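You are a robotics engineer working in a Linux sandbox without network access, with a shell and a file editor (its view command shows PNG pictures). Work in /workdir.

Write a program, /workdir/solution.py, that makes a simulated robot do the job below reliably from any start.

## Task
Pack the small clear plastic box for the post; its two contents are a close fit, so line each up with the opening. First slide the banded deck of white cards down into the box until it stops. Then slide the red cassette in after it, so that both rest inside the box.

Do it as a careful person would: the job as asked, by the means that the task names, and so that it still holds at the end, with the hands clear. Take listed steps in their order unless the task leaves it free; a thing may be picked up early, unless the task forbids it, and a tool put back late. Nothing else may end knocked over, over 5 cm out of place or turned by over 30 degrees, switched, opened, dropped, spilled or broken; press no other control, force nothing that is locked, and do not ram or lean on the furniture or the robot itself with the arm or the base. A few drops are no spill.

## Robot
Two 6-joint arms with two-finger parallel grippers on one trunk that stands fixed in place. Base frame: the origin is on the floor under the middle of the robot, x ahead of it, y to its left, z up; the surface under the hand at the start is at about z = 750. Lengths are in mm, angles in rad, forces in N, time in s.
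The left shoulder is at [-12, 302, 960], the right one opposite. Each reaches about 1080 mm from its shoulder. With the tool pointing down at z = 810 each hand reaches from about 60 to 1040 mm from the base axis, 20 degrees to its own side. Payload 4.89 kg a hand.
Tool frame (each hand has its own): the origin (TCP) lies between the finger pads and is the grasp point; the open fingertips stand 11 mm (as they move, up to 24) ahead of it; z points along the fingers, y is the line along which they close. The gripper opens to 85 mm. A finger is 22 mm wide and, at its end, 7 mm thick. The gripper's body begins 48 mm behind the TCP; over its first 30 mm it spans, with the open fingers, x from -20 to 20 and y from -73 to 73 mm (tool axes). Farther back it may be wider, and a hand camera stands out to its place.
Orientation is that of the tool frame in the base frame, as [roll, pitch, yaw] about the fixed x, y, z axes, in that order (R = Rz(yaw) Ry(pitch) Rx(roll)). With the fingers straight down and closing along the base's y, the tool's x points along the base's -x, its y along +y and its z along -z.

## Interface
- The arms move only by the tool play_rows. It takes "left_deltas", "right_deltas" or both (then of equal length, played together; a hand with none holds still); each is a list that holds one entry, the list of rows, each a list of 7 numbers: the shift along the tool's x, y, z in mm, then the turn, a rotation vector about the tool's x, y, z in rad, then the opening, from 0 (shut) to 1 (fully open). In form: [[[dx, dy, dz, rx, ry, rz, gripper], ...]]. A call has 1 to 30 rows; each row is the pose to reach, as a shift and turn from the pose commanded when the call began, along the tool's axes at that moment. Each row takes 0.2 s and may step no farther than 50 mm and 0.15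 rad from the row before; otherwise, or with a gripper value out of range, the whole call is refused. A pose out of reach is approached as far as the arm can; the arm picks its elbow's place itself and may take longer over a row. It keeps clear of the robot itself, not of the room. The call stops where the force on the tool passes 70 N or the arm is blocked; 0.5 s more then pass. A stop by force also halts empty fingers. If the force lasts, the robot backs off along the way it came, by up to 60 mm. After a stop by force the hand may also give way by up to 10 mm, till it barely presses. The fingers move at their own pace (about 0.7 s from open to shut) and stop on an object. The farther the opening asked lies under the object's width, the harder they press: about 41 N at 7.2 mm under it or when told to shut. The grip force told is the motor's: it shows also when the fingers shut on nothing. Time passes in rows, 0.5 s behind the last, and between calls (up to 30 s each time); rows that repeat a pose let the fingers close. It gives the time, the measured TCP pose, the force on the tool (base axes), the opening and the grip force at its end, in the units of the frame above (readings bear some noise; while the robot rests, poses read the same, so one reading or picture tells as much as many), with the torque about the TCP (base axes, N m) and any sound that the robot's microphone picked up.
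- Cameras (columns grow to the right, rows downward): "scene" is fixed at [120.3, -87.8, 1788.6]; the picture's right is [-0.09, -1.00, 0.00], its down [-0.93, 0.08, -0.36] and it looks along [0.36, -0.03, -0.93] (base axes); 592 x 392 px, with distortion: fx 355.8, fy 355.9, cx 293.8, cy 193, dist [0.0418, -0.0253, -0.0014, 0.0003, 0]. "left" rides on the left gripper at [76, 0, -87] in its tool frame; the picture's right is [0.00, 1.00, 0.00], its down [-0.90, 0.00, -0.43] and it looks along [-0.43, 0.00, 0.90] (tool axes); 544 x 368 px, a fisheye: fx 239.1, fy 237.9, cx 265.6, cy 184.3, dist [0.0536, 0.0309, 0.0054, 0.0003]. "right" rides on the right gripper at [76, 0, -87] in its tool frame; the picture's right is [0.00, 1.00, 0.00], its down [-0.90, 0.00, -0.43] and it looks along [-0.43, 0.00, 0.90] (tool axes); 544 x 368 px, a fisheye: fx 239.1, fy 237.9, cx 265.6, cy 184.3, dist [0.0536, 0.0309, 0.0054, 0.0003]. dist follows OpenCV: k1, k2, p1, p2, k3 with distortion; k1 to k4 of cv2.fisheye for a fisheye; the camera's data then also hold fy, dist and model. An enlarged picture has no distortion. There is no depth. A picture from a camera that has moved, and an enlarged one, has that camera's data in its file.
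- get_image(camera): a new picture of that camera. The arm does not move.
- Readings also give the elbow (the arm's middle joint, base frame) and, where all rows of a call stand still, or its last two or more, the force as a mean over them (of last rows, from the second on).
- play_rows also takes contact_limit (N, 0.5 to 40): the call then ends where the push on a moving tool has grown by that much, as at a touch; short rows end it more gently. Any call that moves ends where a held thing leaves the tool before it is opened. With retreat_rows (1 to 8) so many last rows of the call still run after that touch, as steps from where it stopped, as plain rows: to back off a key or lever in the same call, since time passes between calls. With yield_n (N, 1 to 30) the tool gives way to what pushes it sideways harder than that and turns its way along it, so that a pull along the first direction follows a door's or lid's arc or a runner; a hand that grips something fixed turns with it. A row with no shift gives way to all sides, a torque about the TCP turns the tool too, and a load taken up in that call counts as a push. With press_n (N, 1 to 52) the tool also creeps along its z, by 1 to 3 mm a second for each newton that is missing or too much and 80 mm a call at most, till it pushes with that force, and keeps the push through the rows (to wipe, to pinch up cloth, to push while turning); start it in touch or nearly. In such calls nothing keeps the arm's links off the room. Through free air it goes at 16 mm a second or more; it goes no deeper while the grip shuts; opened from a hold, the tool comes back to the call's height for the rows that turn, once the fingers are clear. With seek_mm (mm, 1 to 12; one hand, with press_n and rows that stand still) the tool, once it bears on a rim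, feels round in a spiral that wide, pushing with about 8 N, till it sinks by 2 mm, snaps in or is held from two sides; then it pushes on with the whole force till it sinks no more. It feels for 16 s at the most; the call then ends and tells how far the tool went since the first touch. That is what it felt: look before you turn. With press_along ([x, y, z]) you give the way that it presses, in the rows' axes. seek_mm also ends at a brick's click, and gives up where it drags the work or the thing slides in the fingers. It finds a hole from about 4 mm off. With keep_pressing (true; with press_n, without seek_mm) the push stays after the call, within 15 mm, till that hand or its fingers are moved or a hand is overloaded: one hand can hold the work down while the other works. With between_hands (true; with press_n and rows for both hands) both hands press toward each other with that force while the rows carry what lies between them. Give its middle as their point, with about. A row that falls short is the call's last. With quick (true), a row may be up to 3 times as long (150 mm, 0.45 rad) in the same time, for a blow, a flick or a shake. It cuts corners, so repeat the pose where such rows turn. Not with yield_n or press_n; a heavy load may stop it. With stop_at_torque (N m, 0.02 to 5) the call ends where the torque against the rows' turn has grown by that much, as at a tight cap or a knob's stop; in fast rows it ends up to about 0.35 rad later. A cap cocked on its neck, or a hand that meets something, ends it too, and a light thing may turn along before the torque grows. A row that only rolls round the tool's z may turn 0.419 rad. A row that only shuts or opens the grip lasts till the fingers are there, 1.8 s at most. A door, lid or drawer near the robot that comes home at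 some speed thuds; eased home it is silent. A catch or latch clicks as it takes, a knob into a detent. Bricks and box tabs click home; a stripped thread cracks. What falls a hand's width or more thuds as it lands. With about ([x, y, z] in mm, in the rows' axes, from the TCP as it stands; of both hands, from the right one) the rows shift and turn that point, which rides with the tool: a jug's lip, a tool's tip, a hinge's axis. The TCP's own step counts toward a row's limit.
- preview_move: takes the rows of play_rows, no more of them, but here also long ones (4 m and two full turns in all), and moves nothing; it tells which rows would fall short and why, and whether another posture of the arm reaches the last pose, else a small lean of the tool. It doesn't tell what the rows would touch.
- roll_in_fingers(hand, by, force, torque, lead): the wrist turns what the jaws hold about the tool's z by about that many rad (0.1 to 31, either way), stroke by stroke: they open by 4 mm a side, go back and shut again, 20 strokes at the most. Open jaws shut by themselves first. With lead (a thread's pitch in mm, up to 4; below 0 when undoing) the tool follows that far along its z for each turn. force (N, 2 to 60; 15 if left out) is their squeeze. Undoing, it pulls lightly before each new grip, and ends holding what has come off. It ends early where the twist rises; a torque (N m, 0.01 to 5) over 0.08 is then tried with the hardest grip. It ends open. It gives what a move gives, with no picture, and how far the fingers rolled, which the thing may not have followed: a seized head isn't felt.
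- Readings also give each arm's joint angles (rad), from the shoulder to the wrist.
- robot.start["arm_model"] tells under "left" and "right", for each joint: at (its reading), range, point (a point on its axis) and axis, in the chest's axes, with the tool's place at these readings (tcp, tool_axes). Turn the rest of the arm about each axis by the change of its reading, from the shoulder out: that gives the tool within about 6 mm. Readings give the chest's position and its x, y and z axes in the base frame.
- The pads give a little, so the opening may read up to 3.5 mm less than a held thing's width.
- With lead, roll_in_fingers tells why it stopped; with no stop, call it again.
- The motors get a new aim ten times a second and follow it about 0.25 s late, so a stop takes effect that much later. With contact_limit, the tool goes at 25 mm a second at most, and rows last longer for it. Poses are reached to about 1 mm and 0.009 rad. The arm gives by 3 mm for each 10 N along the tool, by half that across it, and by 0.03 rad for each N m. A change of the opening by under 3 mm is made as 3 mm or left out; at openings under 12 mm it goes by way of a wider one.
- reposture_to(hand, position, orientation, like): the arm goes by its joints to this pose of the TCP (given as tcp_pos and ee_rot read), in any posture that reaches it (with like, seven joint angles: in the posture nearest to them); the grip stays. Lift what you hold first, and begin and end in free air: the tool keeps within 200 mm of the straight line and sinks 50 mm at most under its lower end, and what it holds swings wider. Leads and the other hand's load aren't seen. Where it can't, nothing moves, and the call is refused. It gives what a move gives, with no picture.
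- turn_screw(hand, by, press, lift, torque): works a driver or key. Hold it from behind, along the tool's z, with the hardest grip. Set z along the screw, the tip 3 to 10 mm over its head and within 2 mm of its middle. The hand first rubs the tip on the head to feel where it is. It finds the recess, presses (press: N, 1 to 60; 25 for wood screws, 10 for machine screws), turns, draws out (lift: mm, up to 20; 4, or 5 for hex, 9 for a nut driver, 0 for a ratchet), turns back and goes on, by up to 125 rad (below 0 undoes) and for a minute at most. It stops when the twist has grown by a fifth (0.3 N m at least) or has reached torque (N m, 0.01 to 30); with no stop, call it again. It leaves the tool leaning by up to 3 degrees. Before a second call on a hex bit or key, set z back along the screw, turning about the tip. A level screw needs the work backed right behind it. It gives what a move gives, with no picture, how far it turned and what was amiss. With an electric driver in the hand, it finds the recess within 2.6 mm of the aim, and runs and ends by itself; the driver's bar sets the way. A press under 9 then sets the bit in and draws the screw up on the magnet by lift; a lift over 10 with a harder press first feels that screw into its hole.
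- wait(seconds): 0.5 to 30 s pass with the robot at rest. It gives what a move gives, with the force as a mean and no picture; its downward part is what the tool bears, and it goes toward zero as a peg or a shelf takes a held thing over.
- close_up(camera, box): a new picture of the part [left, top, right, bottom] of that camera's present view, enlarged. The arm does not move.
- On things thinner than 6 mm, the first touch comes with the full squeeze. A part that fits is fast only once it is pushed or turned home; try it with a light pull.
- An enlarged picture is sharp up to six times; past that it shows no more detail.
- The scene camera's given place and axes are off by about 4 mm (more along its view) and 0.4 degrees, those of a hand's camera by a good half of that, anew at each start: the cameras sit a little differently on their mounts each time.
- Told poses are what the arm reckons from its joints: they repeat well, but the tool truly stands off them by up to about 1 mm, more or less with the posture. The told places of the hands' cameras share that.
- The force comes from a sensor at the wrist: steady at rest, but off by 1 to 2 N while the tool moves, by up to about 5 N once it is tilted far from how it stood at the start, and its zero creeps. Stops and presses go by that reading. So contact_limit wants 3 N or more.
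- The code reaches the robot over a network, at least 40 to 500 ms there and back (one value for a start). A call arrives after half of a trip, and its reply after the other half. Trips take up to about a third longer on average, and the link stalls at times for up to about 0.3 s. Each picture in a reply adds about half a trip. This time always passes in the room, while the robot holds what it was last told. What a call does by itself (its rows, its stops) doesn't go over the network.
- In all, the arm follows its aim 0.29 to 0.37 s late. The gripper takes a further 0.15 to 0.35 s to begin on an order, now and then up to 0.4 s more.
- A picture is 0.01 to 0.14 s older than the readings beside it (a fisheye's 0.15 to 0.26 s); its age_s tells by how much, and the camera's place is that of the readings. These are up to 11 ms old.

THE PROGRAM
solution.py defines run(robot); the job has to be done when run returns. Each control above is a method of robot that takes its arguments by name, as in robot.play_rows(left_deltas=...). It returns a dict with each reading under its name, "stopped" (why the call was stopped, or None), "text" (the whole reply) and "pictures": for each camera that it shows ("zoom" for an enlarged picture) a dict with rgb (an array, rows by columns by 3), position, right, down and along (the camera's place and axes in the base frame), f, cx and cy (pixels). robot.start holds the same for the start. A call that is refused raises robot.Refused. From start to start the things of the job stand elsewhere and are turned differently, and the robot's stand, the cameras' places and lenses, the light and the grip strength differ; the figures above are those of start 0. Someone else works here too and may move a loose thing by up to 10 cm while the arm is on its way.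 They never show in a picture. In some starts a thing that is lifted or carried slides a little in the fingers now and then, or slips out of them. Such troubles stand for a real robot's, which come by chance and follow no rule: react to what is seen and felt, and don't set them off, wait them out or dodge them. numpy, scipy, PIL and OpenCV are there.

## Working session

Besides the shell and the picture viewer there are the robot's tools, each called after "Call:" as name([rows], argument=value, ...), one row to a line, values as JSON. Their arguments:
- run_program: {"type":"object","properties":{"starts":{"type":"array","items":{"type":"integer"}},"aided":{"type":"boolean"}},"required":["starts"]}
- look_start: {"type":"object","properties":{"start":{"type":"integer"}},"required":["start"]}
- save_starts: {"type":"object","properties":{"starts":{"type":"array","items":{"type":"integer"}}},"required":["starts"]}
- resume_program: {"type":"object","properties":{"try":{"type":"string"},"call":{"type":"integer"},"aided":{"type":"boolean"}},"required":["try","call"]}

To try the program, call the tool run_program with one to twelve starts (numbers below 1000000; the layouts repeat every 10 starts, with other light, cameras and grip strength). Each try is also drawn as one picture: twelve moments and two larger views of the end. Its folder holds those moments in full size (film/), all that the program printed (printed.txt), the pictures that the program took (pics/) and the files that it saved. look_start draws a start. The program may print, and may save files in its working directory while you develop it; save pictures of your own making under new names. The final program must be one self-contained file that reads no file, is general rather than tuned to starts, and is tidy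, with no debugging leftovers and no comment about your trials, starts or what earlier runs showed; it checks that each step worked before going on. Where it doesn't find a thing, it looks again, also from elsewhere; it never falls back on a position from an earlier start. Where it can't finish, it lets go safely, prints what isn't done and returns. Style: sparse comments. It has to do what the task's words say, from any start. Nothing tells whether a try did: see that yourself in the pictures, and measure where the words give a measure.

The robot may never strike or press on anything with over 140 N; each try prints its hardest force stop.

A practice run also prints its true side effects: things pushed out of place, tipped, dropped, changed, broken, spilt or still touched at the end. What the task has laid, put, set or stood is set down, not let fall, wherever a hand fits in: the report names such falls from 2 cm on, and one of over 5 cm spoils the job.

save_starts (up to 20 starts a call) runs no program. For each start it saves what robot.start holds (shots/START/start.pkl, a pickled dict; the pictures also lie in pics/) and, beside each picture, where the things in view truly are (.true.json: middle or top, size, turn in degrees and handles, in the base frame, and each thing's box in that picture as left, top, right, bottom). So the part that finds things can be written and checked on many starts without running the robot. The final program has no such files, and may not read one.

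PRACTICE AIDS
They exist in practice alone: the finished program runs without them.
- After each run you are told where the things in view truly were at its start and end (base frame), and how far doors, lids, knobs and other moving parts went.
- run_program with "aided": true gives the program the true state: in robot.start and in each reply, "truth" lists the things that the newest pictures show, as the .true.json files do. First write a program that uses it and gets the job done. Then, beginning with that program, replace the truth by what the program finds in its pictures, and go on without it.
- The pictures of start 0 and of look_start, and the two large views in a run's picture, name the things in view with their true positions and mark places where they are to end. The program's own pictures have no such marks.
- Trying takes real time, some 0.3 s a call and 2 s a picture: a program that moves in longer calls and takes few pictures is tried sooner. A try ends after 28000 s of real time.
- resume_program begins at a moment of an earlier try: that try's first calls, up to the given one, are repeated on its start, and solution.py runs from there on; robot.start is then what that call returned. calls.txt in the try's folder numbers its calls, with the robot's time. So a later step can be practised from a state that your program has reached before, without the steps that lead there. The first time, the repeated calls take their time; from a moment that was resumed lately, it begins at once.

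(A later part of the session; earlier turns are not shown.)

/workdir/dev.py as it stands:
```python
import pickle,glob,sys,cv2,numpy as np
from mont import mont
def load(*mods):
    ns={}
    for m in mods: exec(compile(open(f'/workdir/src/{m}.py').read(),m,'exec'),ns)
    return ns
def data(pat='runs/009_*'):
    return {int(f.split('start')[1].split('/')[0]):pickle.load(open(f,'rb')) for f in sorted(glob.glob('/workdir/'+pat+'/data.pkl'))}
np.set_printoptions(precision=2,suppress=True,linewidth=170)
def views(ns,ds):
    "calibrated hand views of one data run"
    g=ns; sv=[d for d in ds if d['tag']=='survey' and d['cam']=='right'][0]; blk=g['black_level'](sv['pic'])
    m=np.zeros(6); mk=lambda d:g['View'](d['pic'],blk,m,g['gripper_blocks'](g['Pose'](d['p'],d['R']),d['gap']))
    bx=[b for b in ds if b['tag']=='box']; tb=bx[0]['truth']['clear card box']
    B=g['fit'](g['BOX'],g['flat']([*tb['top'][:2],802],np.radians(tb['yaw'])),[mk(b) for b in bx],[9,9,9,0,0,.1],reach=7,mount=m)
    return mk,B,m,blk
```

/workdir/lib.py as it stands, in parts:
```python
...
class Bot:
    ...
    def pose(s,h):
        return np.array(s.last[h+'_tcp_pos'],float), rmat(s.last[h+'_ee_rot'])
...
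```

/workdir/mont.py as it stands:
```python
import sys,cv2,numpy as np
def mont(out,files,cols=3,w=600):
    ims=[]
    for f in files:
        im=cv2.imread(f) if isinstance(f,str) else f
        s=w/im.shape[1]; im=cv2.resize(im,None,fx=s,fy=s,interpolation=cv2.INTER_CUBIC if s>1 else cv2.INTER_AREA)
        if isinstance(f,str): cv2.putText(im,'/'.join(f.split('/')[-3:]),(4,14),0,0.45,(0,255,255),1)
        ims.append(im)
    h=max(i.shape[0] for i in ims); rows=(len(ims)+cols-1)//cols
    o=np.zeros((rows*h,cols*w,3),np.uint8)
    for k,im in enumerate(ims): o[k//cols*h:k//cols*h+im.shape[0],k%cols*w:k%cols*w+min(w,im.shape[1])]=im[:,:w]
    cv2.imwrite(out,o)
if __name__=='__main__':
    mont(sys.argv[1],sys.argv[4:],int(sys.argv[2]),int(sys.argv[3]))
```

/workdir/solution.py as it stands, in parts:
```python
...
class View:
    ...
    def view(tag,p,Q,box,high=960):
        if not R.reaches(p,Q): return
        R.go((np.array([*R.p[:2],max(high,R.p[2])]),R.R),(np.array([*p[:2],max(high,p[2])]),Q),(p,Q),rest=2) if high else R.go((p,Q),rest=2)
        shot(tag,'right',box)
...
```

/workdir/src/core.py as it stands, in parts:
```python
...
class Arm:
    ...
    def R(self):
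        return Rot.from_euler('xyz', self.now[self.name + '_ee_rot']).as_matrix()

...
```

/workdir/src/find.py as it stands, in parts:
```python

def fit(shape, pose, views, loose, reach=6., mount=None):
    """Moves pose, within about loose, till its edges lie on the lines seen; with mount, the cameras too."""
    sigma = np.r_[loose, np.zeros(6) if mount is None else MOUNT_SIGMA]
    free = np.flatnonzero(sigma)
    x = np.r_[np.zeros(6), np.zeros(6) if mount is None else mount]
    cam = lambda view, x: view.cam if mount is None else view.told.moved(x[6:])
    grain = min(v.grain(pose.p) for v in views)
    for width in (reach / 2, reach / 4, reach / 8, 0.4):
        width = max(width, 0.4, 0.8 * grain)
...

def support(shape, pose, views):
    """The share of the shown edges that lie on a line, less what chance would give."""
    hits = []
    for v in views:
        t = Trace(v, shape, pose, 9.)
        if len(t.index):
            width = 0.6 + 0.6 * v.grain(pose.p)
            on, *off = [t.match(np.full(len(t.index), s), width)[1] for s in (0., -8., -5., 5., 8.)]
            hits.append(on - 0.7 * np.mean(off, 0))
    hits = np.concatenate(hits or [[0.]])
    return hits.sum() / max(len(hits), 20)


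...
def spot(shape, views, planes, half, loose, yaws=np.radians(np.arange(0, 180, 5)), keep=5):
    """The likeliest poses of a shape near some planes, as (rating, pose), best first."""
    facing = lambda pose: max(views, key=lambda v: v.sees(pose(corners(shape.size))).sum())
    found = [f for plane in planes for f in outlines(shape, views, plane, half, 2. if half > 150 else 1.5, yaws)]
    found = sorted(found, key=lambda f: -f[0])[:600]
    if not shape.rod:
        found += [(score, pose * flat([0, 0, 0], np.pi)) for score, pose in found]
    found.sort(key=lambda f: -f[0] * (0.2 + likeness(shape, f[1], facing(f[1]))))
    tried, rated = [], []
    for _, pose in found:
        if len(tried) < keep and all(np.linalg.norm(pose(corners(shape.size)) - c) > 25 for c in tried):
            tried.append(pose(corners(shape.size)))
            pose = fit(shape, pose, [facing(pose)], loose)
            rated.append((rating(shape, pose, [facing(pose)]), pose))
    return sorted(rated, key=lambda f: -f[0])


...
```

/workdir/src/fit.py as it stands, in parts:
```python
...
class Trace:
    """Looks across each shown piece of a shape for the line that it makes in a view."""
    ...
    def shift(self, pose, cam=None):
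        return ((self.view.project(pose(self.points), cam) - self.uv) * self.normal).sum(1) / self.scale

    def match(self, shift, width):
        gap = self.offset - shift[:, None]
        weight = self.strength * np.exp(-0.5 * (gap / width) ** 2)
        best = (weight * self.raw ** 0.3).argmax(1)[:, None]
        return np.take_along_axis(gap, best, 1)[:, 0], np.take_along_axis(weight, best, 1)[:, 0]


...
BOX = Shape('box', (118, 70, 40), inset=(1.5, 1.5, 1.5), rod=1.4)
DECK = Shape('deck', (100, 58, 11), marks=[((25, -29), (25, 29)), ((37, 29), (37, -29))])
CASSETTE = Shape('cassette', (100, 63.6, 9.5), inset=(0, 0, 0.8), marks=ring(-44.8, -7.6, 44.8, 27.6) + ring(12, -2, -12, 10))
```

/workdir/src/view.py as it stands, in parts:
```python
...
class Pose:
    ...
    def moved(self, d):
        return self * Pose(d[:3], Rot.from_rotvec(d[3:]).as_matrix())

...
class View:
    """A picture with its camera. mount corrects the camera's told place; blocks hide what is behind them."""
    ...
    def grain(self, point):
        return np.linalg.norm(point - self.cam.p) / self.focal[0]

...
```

```bash
cd /workdir && python3 - <<'E'
s=open('/workdir/src/find.py').read()
a=s.index('def fit('); b=s.index('def support')
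s=s[:a]+'''def roam(traces, slope, reach):
    """A wide random search for the step, in units of its looseness, that lays most pieces on lines."""
    axis = np.arange(-reach - 2, reach + 2.1, 0.5)
    field = np.concatenate([np.stack([t.match(np.full(len(t.index), s), 1.2)[1] for s in axis], 1) for t in traces])
    spread = np.minimum(1., reach / 2 / (np.abs(slope).max(0) + 1e-9))
    noise = np.random.default_rng(0).normal(size=(6, 600, slope.shape[1])) * spread
    best = np.zeros((1, slope.shape[1]))
    for k, steps in enumerate(noise):
        steps = np.r_[best, np.resize(best, steps.shape) + steps * 0.55 ** k]
        cells = np.clip(np.round((steps @ slope.T - axis[0]) * 2), 0, len(axis) - 1).astype(int)
        score = field[np.arange(len(field)), cells].sum(1) - 0.3 * (steps ** 2).sum(1)
        best = steps[np.argsort(-score)[:40 >> k]]
    return best[0]


def fit(shape, pose, views, loose, reach=10., mount=None):
    """Moves pose, within about loose, till its edges lie on the lines seen; with mount, the cameras too."""
    sigma = np.r_[loose, np.zeros(6) if mount is None else MOUNT_SIGMA]
    free = np.flatnonzero(sigma)
    x = np.r_[np.zeros(6), np.zeros(6) if mount is None else mount]
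    cam = lambda view, x: view.cam if mount is None else view.told.moved(x[6:])
    for stage, width in enumerate((1.5, 1.2, 0.6, 0.4)):
        traces = [Trace(v, shape, pose.moved(x[:6]), 3. if stage else reach) for v in views]
        traces = [t for t in traces if len(t.index)]
        if not traces:
            break
        shifts = lambda x: [t.shift(pose.moved(x[:6]), cam(t.view, x)) for t in traces]
        slope = np.stack([np.concatenate(shifts(x + np.eye(12)[i] * sigma / 100)) for i in free], 1)
        slope = (slope - np.concatenate(shifts(x))[:, None]) * 100
        if not stage:
            x[free] += sigma[free] * roam(traces, slope, reach)
        grains = [t.view.grain(pose.p) for t in traces]
        trust = np.concatenate([np.full(len(t.index), (0.3 + g / 2) ** -2) for t, g in zip(traces, grains)])
        for _ in range(3):
            gap, weight = np.concatenate([t.match(s, max(width, 0.8 * g)) for t, s, g in zip(traces, shifts(x), grains)], 1)
            weighted = slope.T * weight * trust
            x[free] += sigma[free] * np.linalg.solve(weighted @ slope + np.eye(len(free)), weighted @ gap - x[free] / sigma[free])
        for v in views:
            v.cam = cam(v, x)
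    if mount is not None:
        mount[:] = x[6:]
    return pose.moved(x[:6])


'''+s[b:]
s=s.replace("> 25 for c in tried","> 36 for c in tried")
open('/workdir/src/find.py','w').write(s)
s=open('/workdir/src/fit.py').read()
s=s.replace("((25, -29), (25, 29)), ((37, 29), (37, -29))","((25.5, -29), (25.5, 29)), ((36.8, 29), (36.8, -29))")
open('/workdir/src/fit.py','w').write(s)
E
time python3 t_items.py | cut -c1-150 | awk '/cass |deck [0-9]/{split($0,a,"r0."); if (substr(a[2],1,2)+0<66) print; next} {print}'; python3 t_find.py box | cut -c1-130
```

```text
20 black [27.  34.2 21.6] box [ 761.51 -359.02  801.39] [ 2.18  1.22 -2.52 -0.   -0.   -0.  ]
  deck 830 vis2  |  74.6  -76.4° r0.12 l0.47 z755.7 |  95.3   88.7° r0.07 l0.00 z755.5 |  51.5 -130.6° r0.06 l0.02 z755.4
21 black [35.1 39.6 23.4] box [ 811.62 -357.47  802.49] [ 0.75 -3.33 -3.88  0.    0.    0.  ]
  deck 898 vis8  |  25.3    0.0° r0.45 l0.77 z755.9 | 103.2  -43.9° r0.31 l0.94 z755.5 | 100.6  -54.7° r0.21 l0.47 z755.5
22 black [22.5 29.7 19.8] box [ 811.19 -407.42  802.36] [ 0.98  1.99 -0.07  0.   -0.   -0.  ]
  deck 900 vis8  |   0.2   -1.0° r0.59 l1.00 z755.7 |   0.2   -1.0° r0.59 l1.00 z755.6 |   0.2   -0.9° r0.59 l1.00 z755.6
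  deck 796 vis4  | 141.6   40.4° r0.14 l0.56 z755.0 |  85.7  170.1° r0.13 l1.00 z755.2 |  91.3 -178.9° r0.06 l0.04 z755.5
  cass 899 vis8  |   1.4   -0.4° r0.62 l1.00 z754.3 |   0.7   -0.4° r0.61 l1.00 z753.3 |  20.9  179.5° r0.46 l0.64 z754.5
23 black [25.2 31.5 19.8] box [ 762.34 -357.96  801.85] [ 0.3  -1.52 -0.29 -0.    0.    0.  ]
  deck 795 vis2  |   1.5    0.4° r0.34 l0.25 z756.2 |  27.5   -8.7° r0.23 l1.00 z755.4 |   6.7  -14.6° r0.21 l1.00 z755.4
26 black [29.7 36.9 23.4] box [ 761.84 -358.07  802.57] [-0.89 -0.43 -0.78 -0.   -0.   -0.  ]
27 black [28.8 36.  24.3] box [ 811.87 -359.33  801.93] [ 1.1   0.73 -1.05 -0.01  0.    0.  ]
28 black [24.3 30.6 18. ] box [ 762.29 -358.15  801.91] [-0.13 -1.95 -0.43 -0.    0.    0.  ]
29 black [28.8 36.  22.5] box [ 762.83 -357.87  801.79] [ 0.64  0.77 -0.93 -0.    0.   -0.  ]
  deck 901 vis8  |  23.3 -179.6° r0.15 l0.00 z755.7 |  75.1  116.0° r0.09 l0.12 z755.6 |  85.2 -155.1° r0.08 l0.06 z755.5
34 black [27.9 35.1 21.6] box [ 761.47 -358.49  801.84] [-1.16 -0.67  1.67 -0.   -0.   -0.  ]
  deck 830 vis8  |   0.8   -0.0° r0.51 l0.34 z756.5 |  55.4   89.8° r0.30 l0.47 z755.4 |  68.4   -0.3° r0.23 l0.29 z755.3
35 black [29.7 31.5 17.1] box [1061.33 -357.81  802.69] [-2.73  0.79  3.96  0.   -0.    0.  ]
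deck (-50.0, 0.0, -5.5) 42 w0.80 off 0.17
deck (-50.0, 0.0, 5.5) 93 w0.82 off 0.11
deck (0.0, -29.0, -5.5) 12 w0.93 off 0.18
deck (0.0, -29.0, 5.5) 198 w0.92 off -0.04
deck (0.0, 29.0, -5.5) 2 w0.13 off -1.63
deck (0.0, 29.0, 5.5) 191 w0.95 off 0.03
deck (25.5, 0.0, 5.5) 103 w0.53 off -0.98
deck (36.8, 0.0, 5.5) 102 w0.93 off -0.25
deck (50.0, 0.0, -5.5) 48 w0.90 off 0.15
deck (50.0, 0.0, 5.5) 101 w0.83 off 0.33
cassette (-50.0, 0.0, -4.0) 77 w0.83 off -0.15
cassette (-50.0, 0.0, 4.0) 133 w0.89 off 0.28
cassette (-44.8, 0.0, 4.0) 57 w0.89 off -0.16
cassette (-12.0, 0.0, 4.0) 19 w0.95 off -0.00
cassette (0.0, -31.8, 4.0) 228 w0.87 off -0.22
cassette (0.0, -7.6, 4.0) 190 w0.98 off 0.12
cassette (0.0, -2.0, 4.0) 38 w0.98 off 0.12
cassette (0.0, 10.0, 4.0) 38 w0.99 off 0.08
cassette (0.0, 27.6, 4.0) 190 w0.99 off 0.06
cassette (0.0, 31.8, 4.0) 228 w0.97 off -0.08
cassette (12.0, 0.0, 4.0) 19 w0.93 off 0.13
cassette (44.8, 0.0, 4.0) 57 w0.92 off 0.24
cassette (50.0, 0.0, -4.0) 56 w0.82 off 0.14
cassette (50.0, 0.0, 4.0) 133 w0.87 off -0.29
20 box 2.5s  | 590.0  25.5° r0.62 z792 | 591.6  25.4° r0.62 z787 |   8.3  -0.3° r0.60 z800 | 563.2  24.2° r0.47 z786
 z box 0.2s  |   7.4  -0.4° r0.70 z797 |  22.5  -0.5° r0.39 z799 |  18.5  -1.4° r0.36 z791 |  37.7  89.6° r0.35 z785
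 h box 0.7s  |   2.3   0.0° r0.64 z798 |   7.6   0.1° r0.58 z808 |   4.0   0.1° r0.56 z808 |  25.5  -0.1° r0.56 z799
21 box 2.4s  |   8.2  -0.0° r0.59 z799 | 567.5 -62.7° r0.43 z785 | 546.9 -63.1° r0.43 z795 | 593.5 -57.3° r0.37 z785
 z box 0.2s  |   7.0  -0.0° r0.73 z804 |   1.7  -0.1° r0.50 z803 |  17.0  -1.1° r0.39 z791 |  25.1  89.2° r0.36 z797
 h box 0.7s  |   5.6  -0.0° r0.68 z801 |   2.1   0.0° r0.63 z809 |   2.4   0.0° r0.60 z801 |  19.4  -0.2° r0.54 z801
22 box 2.5s  |   6.2   0.1° r0.57 z793 | 513.2 -71.0° r0.46 z782 | 636.5 -53.9° r0.41 z792 | 554.9 -62.2° r0.41 z795
 z box 0.2s  |   5.2   0.1° r0.72 z790 |  10.8   0.0° r0.40 z799 |  15.4  -1.4° r0.37 z789 |  30.0 -90.0° r0.36 z778
 h box 0.7s  |   1.3  -0.1° r0.64 z802 |   1.3  -0.1° r0.64 z802 |   1.3  -0.1° r0.64 z802 |   5.6  -0.1° r0.58 z811
23 box 2.5s  |  10.9  -0.1° r0.55 z795 | 618.6  25.9° r0.50 z764 | 658.0  26.0° r0.40 z779 | 663.1  25.8° r0.39 z771
 z box 0.2s  |   7.6   0.1° r0.75 z801 |   7.8  -0.7° r0.43 z779 |  23.1   0.1° r0.42 z800 |  32.2 -89.9° r0.32 z801
 h box 0.7s  |   1.8  -0.0° r0.66 z802 |   4.6  -0.1° r0.59 z811 |  27.9  -0.2° r0.56 z811 |  37.1  89.8° r0.37 z820
26 box 2.5s  |   4.8   0.1° r0.56 z792 | 669.8 -51.9° r0.49 z789 | 509.7 -69.1° r0.48 z786 | 542.7 -60.9° r0.47 z779
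 z box 0.2s  |   5.3  -0.0° r0.72 z793 |  10.8   0.1° r0.42 z789 |  15.8  -0.2° r0.41 z788 |  38.2 -90.0° r0.35 z781
 h box 0.7s  |   1.3  -0.1° r0.64 z802 |   1.3  -0.1° r0.64 z802 |   4.5  -0.1° r0.57 z811 |  24.0  -0.5° r0.55 z802
27 box 2.6s  |   7.8  -0.0° r0.62 z794 |   8.8   0.0° r0.62 z791 |  11.9  -0.3° r0.48 z792 |  27.6  -0.3° r0.38 z786
 z box 0.2s  |   7.2  -0.3° r0.69 z797 |  15.1  -0.4° r0.42 z800 |  15.9  -0.3° r0.42 z798 |  33.0 -89.8° r0.34 z788
 h box 0.7s  |   3.7  -0.1° r0.67 z801 |  27.1  -0.3° r0.59 z801 |   8.8  -0.1° r0.58 z810 |  35.2  89.9° r0.37 z785
28 box 2.5s  |   9.0  -0.0° r0.60 z790 | 806.0 -68.7° r0.31 z779 | 854.6  20.9° r0.29 z788 |  41.1  89.4° r0.29 z776
 z box 0.1s  |   4.5   0.1° r0.63 z798 |  26.6  89.9° r0.32 z790
 h box 0.7s  |   1.9  -0.2° r0.68 z802 |   1.9  -0.2° r0.68 z802 |  18.3  -0.2° r0.57 z803 |  23.2  -0.3° r0.55 z803
29 box 2.8s  |   5.6   0.1° r0.58 z802 | 660.6  21.2° r0.36 z798 | 693.8  21.2° r0.32 z806 | 590.7  25.8° r0.31 z794
 z box 0.2s  |   5.4   0.0° r0.68 z803 |  29.2   0.2° r0.40 z799 |  25.8  -0.0° r0.37 z800 |  39.4  90.0° r0.32 z786
 h box 0.8s  |   2.0  -0.2° r0.67 z800 |   2.0  -0.2° r0.67 z800 |  24.3  -0.5° r0.54 z801 |  39.0  89.7° r0.37 z825
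34 box 2.6s  |   8.9   0.3° r0.60 z798 |   7.5   0.2° r0.59 z803 |  13.5   0.3° r0.43 z799 |  43.5 -89.4° r0.34 z788
 z box 0.2s  |   8.5   0.2° r0.67 z798 |  12.1   0.3° r0.43 z798 |  28.9   0.3° r0.37 z796 |  29.6 -89.8° r0.34 z786
 h box 0.7s  |   2.0  -0.1° r0.67 z804 |  25.3  -0.4° r0.55 z804 |  15.9  -0.1° r0.48 z813 |  34.9  90.0° r0.39 z814
35 box 3.0s  |   6.9   0.1° r0.57 z790 |   6.8   0.1° r0.57 z790 | 392.9  21.4° r0.33 z779 | 583.3 -64.7° r0.33 z776
 z box 0.2s  |   7.7  -0.1° r0.69 z795 |   7.6  -0.1° r0.69 z795 |  25.3  -0.2° r0.41 z796 |  39.9  89.8° r0.33 z791
 h box 0.7s  |   5.1   0.1° r0.75 z805 |   3.2   0.7° r0.47 z799 |  34.8 -89.6° r0.35 z803 |  36.2 -89.4° r0.34 z804
real	1m14.025s
user	1m15.059s
sys	0m0.252s
```

```bash
cd /workdir && sed -i 's/((25.5, -29), (25.5, 29)), ((36.8, 29), (36.8, -29))/((24.5, -29), (24.5, 29)), ((36.5, 29), (36.5, -29))/' src/fit.py && python3 - <<'E'
from dev import *
ns=load('core','view'); globals().update(ns)
D=data()
for d in D[20]:
    v=View(d['pic']); T=Pose(d['p'],d['R'])
    c=T.inv()*v.told if d['cam']=='right' else v.told
    print(d['tag'],d['box'],c.p,c.R[:,2],c.R[:,0],v.focal,v.centre,v.rgb.shape)
s=pickle.load(open('shots/5/start.pkl','rb')); print([k for k in s]); print(s['right_elbow'],s['right_tcp_pos'],s['left_tcp_pos'])
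for k in range(10):
    s=pickle.load(open(f'shots/{k}/start.pkl','rb')); print(k,s['right_tcp_pos'],s['right_ee_rot'],s['left_tcp_pos'],s['left_ee_rot'],s['right_finger_gap'])
E
```

```text
scene None [ 467.1  -18.2 1847.2] [-0.02 -0.12 -0.99] [-0.98  0.2   0.  ] [492.6 492.7] [293.8 193. ] (392, 592, 3)
survey None [ 354.5  429.7 1168.5] [ 0.43  0.   -0.9 ] [0. 1. 0.] [239.1 237.9] [265.6 184.3] (368, 544, 3)
survey None [ 75.16  -0.98 -87.77] [-0.43  0.    0.9 ] [-0.  1. -0.] [239.1 237.9] [265.6 184.3] (368, 544, 3)
tile [0, 0, 310, 205] [ 467.1  -18.2 1847.2] [-0.02 -0.12 -0.99] [-0.98  0.2   0.  ] [949.4 949.4] [560.4 369.1] (393, 592, 3)
tile [282, 0, 592, 205] [ 467.1  -18.2 1847.2] [-0.02 -0.12 -0.99] [-0.98  0.2   0.  ] [949.4 949.4] [ 23.3 369.1] (393, 592, 3)
tile [0, 187, 310, 392] [ 467.1  -18.2 1847.2] [-0.02 -0.12 -0.99] [-0.98  0.2   0.  ] [947.4 947.4] [559.9  11.5] (393, 592, 3)
tile [282, 187, 592, 392] [ 467.1  -18.2 1847.2] [-0.02 -0.12 -0.99] [-0.98  0.2   0.  ] [947.4 947.4] [24.  11.5] (393, 592, 3)
htile [60, 0, 290, 230] [ 75.16  -0.98 -87.77] [-0.43  0.    0.9 ] [-0.  1. -0.] [385.3 385.3] [497.  449.3] (544, 544, 3)
htile [250, 0, 480, 230] [ 75.16  -0.98 -87.77] [-0.43  0.    0.9 ] [-0.  1. -0.] [374.4 374.4] [ 29.  448.2] (544, 544, 3)
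scenebox [63, 62, 187, 184] [ 467.1  -18.2 1847.2] [-0.02 -0.12 -0.99] [-0.98  0.2   0.  ] [1592.6 1592.6] [838.  420.8] (393, 592, 3)
box [183, 86, 345, 272] [ 75.35   0.57 -87.85] [-0.43 -0.    0.9 ] [-0.  1.  0.] [643.9 643.9] [276.9 288.8] (544, 544, 3)
box [155, 115, 378, 251] [ 75.04  -0.09 -88.  ] [-0.43  0.    0.9 ] [-0.  1. -0.] [535.4 535.4] [269.3 275.2] (544, 544, 3)
box [186, 84, 349, 271] [ 75.86  -0.38 -87.55] [-0.43 -0.    0.9 ] [-0.  1. -0.] [639.4 639.4] [266.  293.4] (544, 544, 3)
box [198, 70, 334, 269] [ 76.52  -0.92 -87.32] [-0.43  0.    0.9 ] [ 0.  1. -0.] [602.4 602.4] [270.6 316.2] (544, 544, 3)
box [199, 161, 333, 337] [ 76.33  -0.98 -87.95] [-0.43  0.    0.9 ] [ 0.  1. -0.] [648.1 648.1] [270.6  64.8] (544, 544, 3)
box [211, 81, 322, 222] [ 76.06  -0.65 -87.7 ] [-0.43  0.    0.9 ] [-0.  1. -0.] [867.7 867.7] [268.2 403.4] (544, 544, 3)
banded card deck [100, 0, 456, 294] [ 75.24  -0.63 -87.85] [-0.43  0.    0.9 ] [-0.  1. -0.] [257.9 257.9] [246.1 340.4] (544, 544, 3)
banded card deck [185, 83, 348, 261] [ 74.94  -0.26 -88.13] [-0.43  0.    0.9 ] [-0.  1. -0.] [674. 674.] [268.8 312.3] (544, 544, 3)
banded card deck [173, 151, 360, 319] [ 74.93  -0.51 -87.95] [-0.43  0.    0.9 ] [ 0.  1. -0.] [607.2 607.2] [269.  119.3] (544, 544, 3)
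cassette [100, 0, 455, 293] [ 75.75   0.71 -88.13] [-0.43 -0.    0.9 ] [-0.  1.  0.] [259. 259.] [247.1 341.3] (544, 544, 3)
cassette [186, 84, 348, 261] [ 75.95   0.91 -88.1 ] [-0.43 -0.    0.9 ] [-0.  1.  0.] [678.1 678.1] [267.3 310.9] (544, 544, 3)
cassette [172, 153, 359, 320] [ 75.93   0.8  -87.97] [-0.43 -0.    0.9 ] [-0.  1.  0.] [606.1 606.1] [272.1 115.4] (544, 544, 3)
fingers [150, 160, 380, 368] [ 75.92   0.87 -87.77] [-0.43 -0.    0.9 ] [-0.  1.  0.] [443.6 443.6] [273.3  77.6] (544, 544, 3)
fingers [150, 160, 380, 368] [ 75.88   0.73 -87.77] [-0.43 -0.    0.9 ] [-0.  1.  0.] [443.6 443.6] [273.3  77.6] (544, 544, 3)
['stopped', 'text', 'time_s', 'left_tcp_pos', 'left_ee_rot', 'left_force', 'left_wrist_torque', 'left_finger_gap', 'left_grip_force', 'left_joint angles', 'left_elbow', 'right_tcp_pos', 'right_ee_rot', 'right_force', 'right_wrist_torque', 'right_finger_gap', 'right_grip_force', 'right_joint angles', 'right_elbow', 'chest position', 'chest axes', 'pictures', 'arm_model']
[74.9, -416.2, 1385.0] [573.6, -394.3, 1056.1] [558.6, 42.4, 1069.2]
0 [395.0, -396.7, 1012.1] [3.141, 0.002, 3.142] [559.5, -39.1, 1069.2] [3.142, 0.0, 3.142] 85.2
1 [384.1, -408.3, 1100.2] [3.141, 0.0, 3.14] [560.8, -10.5, 1016.3] [-3.141, 0.0, -3.141] 85.3
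2 [502.9, -420.5, 1080.3] [3.141, -0.002, 3.141] [558.2, 49.0, 1090.5] [3.142, 0.0, -3.141] 85.2
3 [467.2, -376.7, 1027.2] [3.141, 0.002, -3.14] [560.3, 8.0, 1031.0] [-3.14, 0.0, -3.142] 85.1
4 [370.5, -420.5, 1080.8] [-3.141, 0.002, 3.141] [466.9, -83.6, 1035.3] [-3.141, 0.0, -3.142] 85.1
5 [573.6, -394.3, 1056.1] [-3.14, 0.002, -3.14] [558.6, 42.4, 1069.2] [3.141, 0.0, 3.141] 85.1
6 [386.6, -405.3, 1021.0] [-3.142, 0.0, -3.14] [465.2, -93.0, 1029.9] [3.142, 0.0, 3.142] 85.1
7 [406.0, -386.0, 1093.1] [-3.141, 0.0, -3.142] [560.3, 21.1, 1037.5] [3.142, 0.0, -3.142] 85.2
8 [469.6, -363.5, 1051.8] [3.14, 0.0, -3.138] [556.4, 66.6, 1047.4] [-3.141, 0.0, -3.141] 85.3
9 [433.8, -450.8, 1073.4] [3.141, 0.002, 3.14] [556.8, -66.7, 1036.4] [3.141, 0.0, 3.141] 85.1
```

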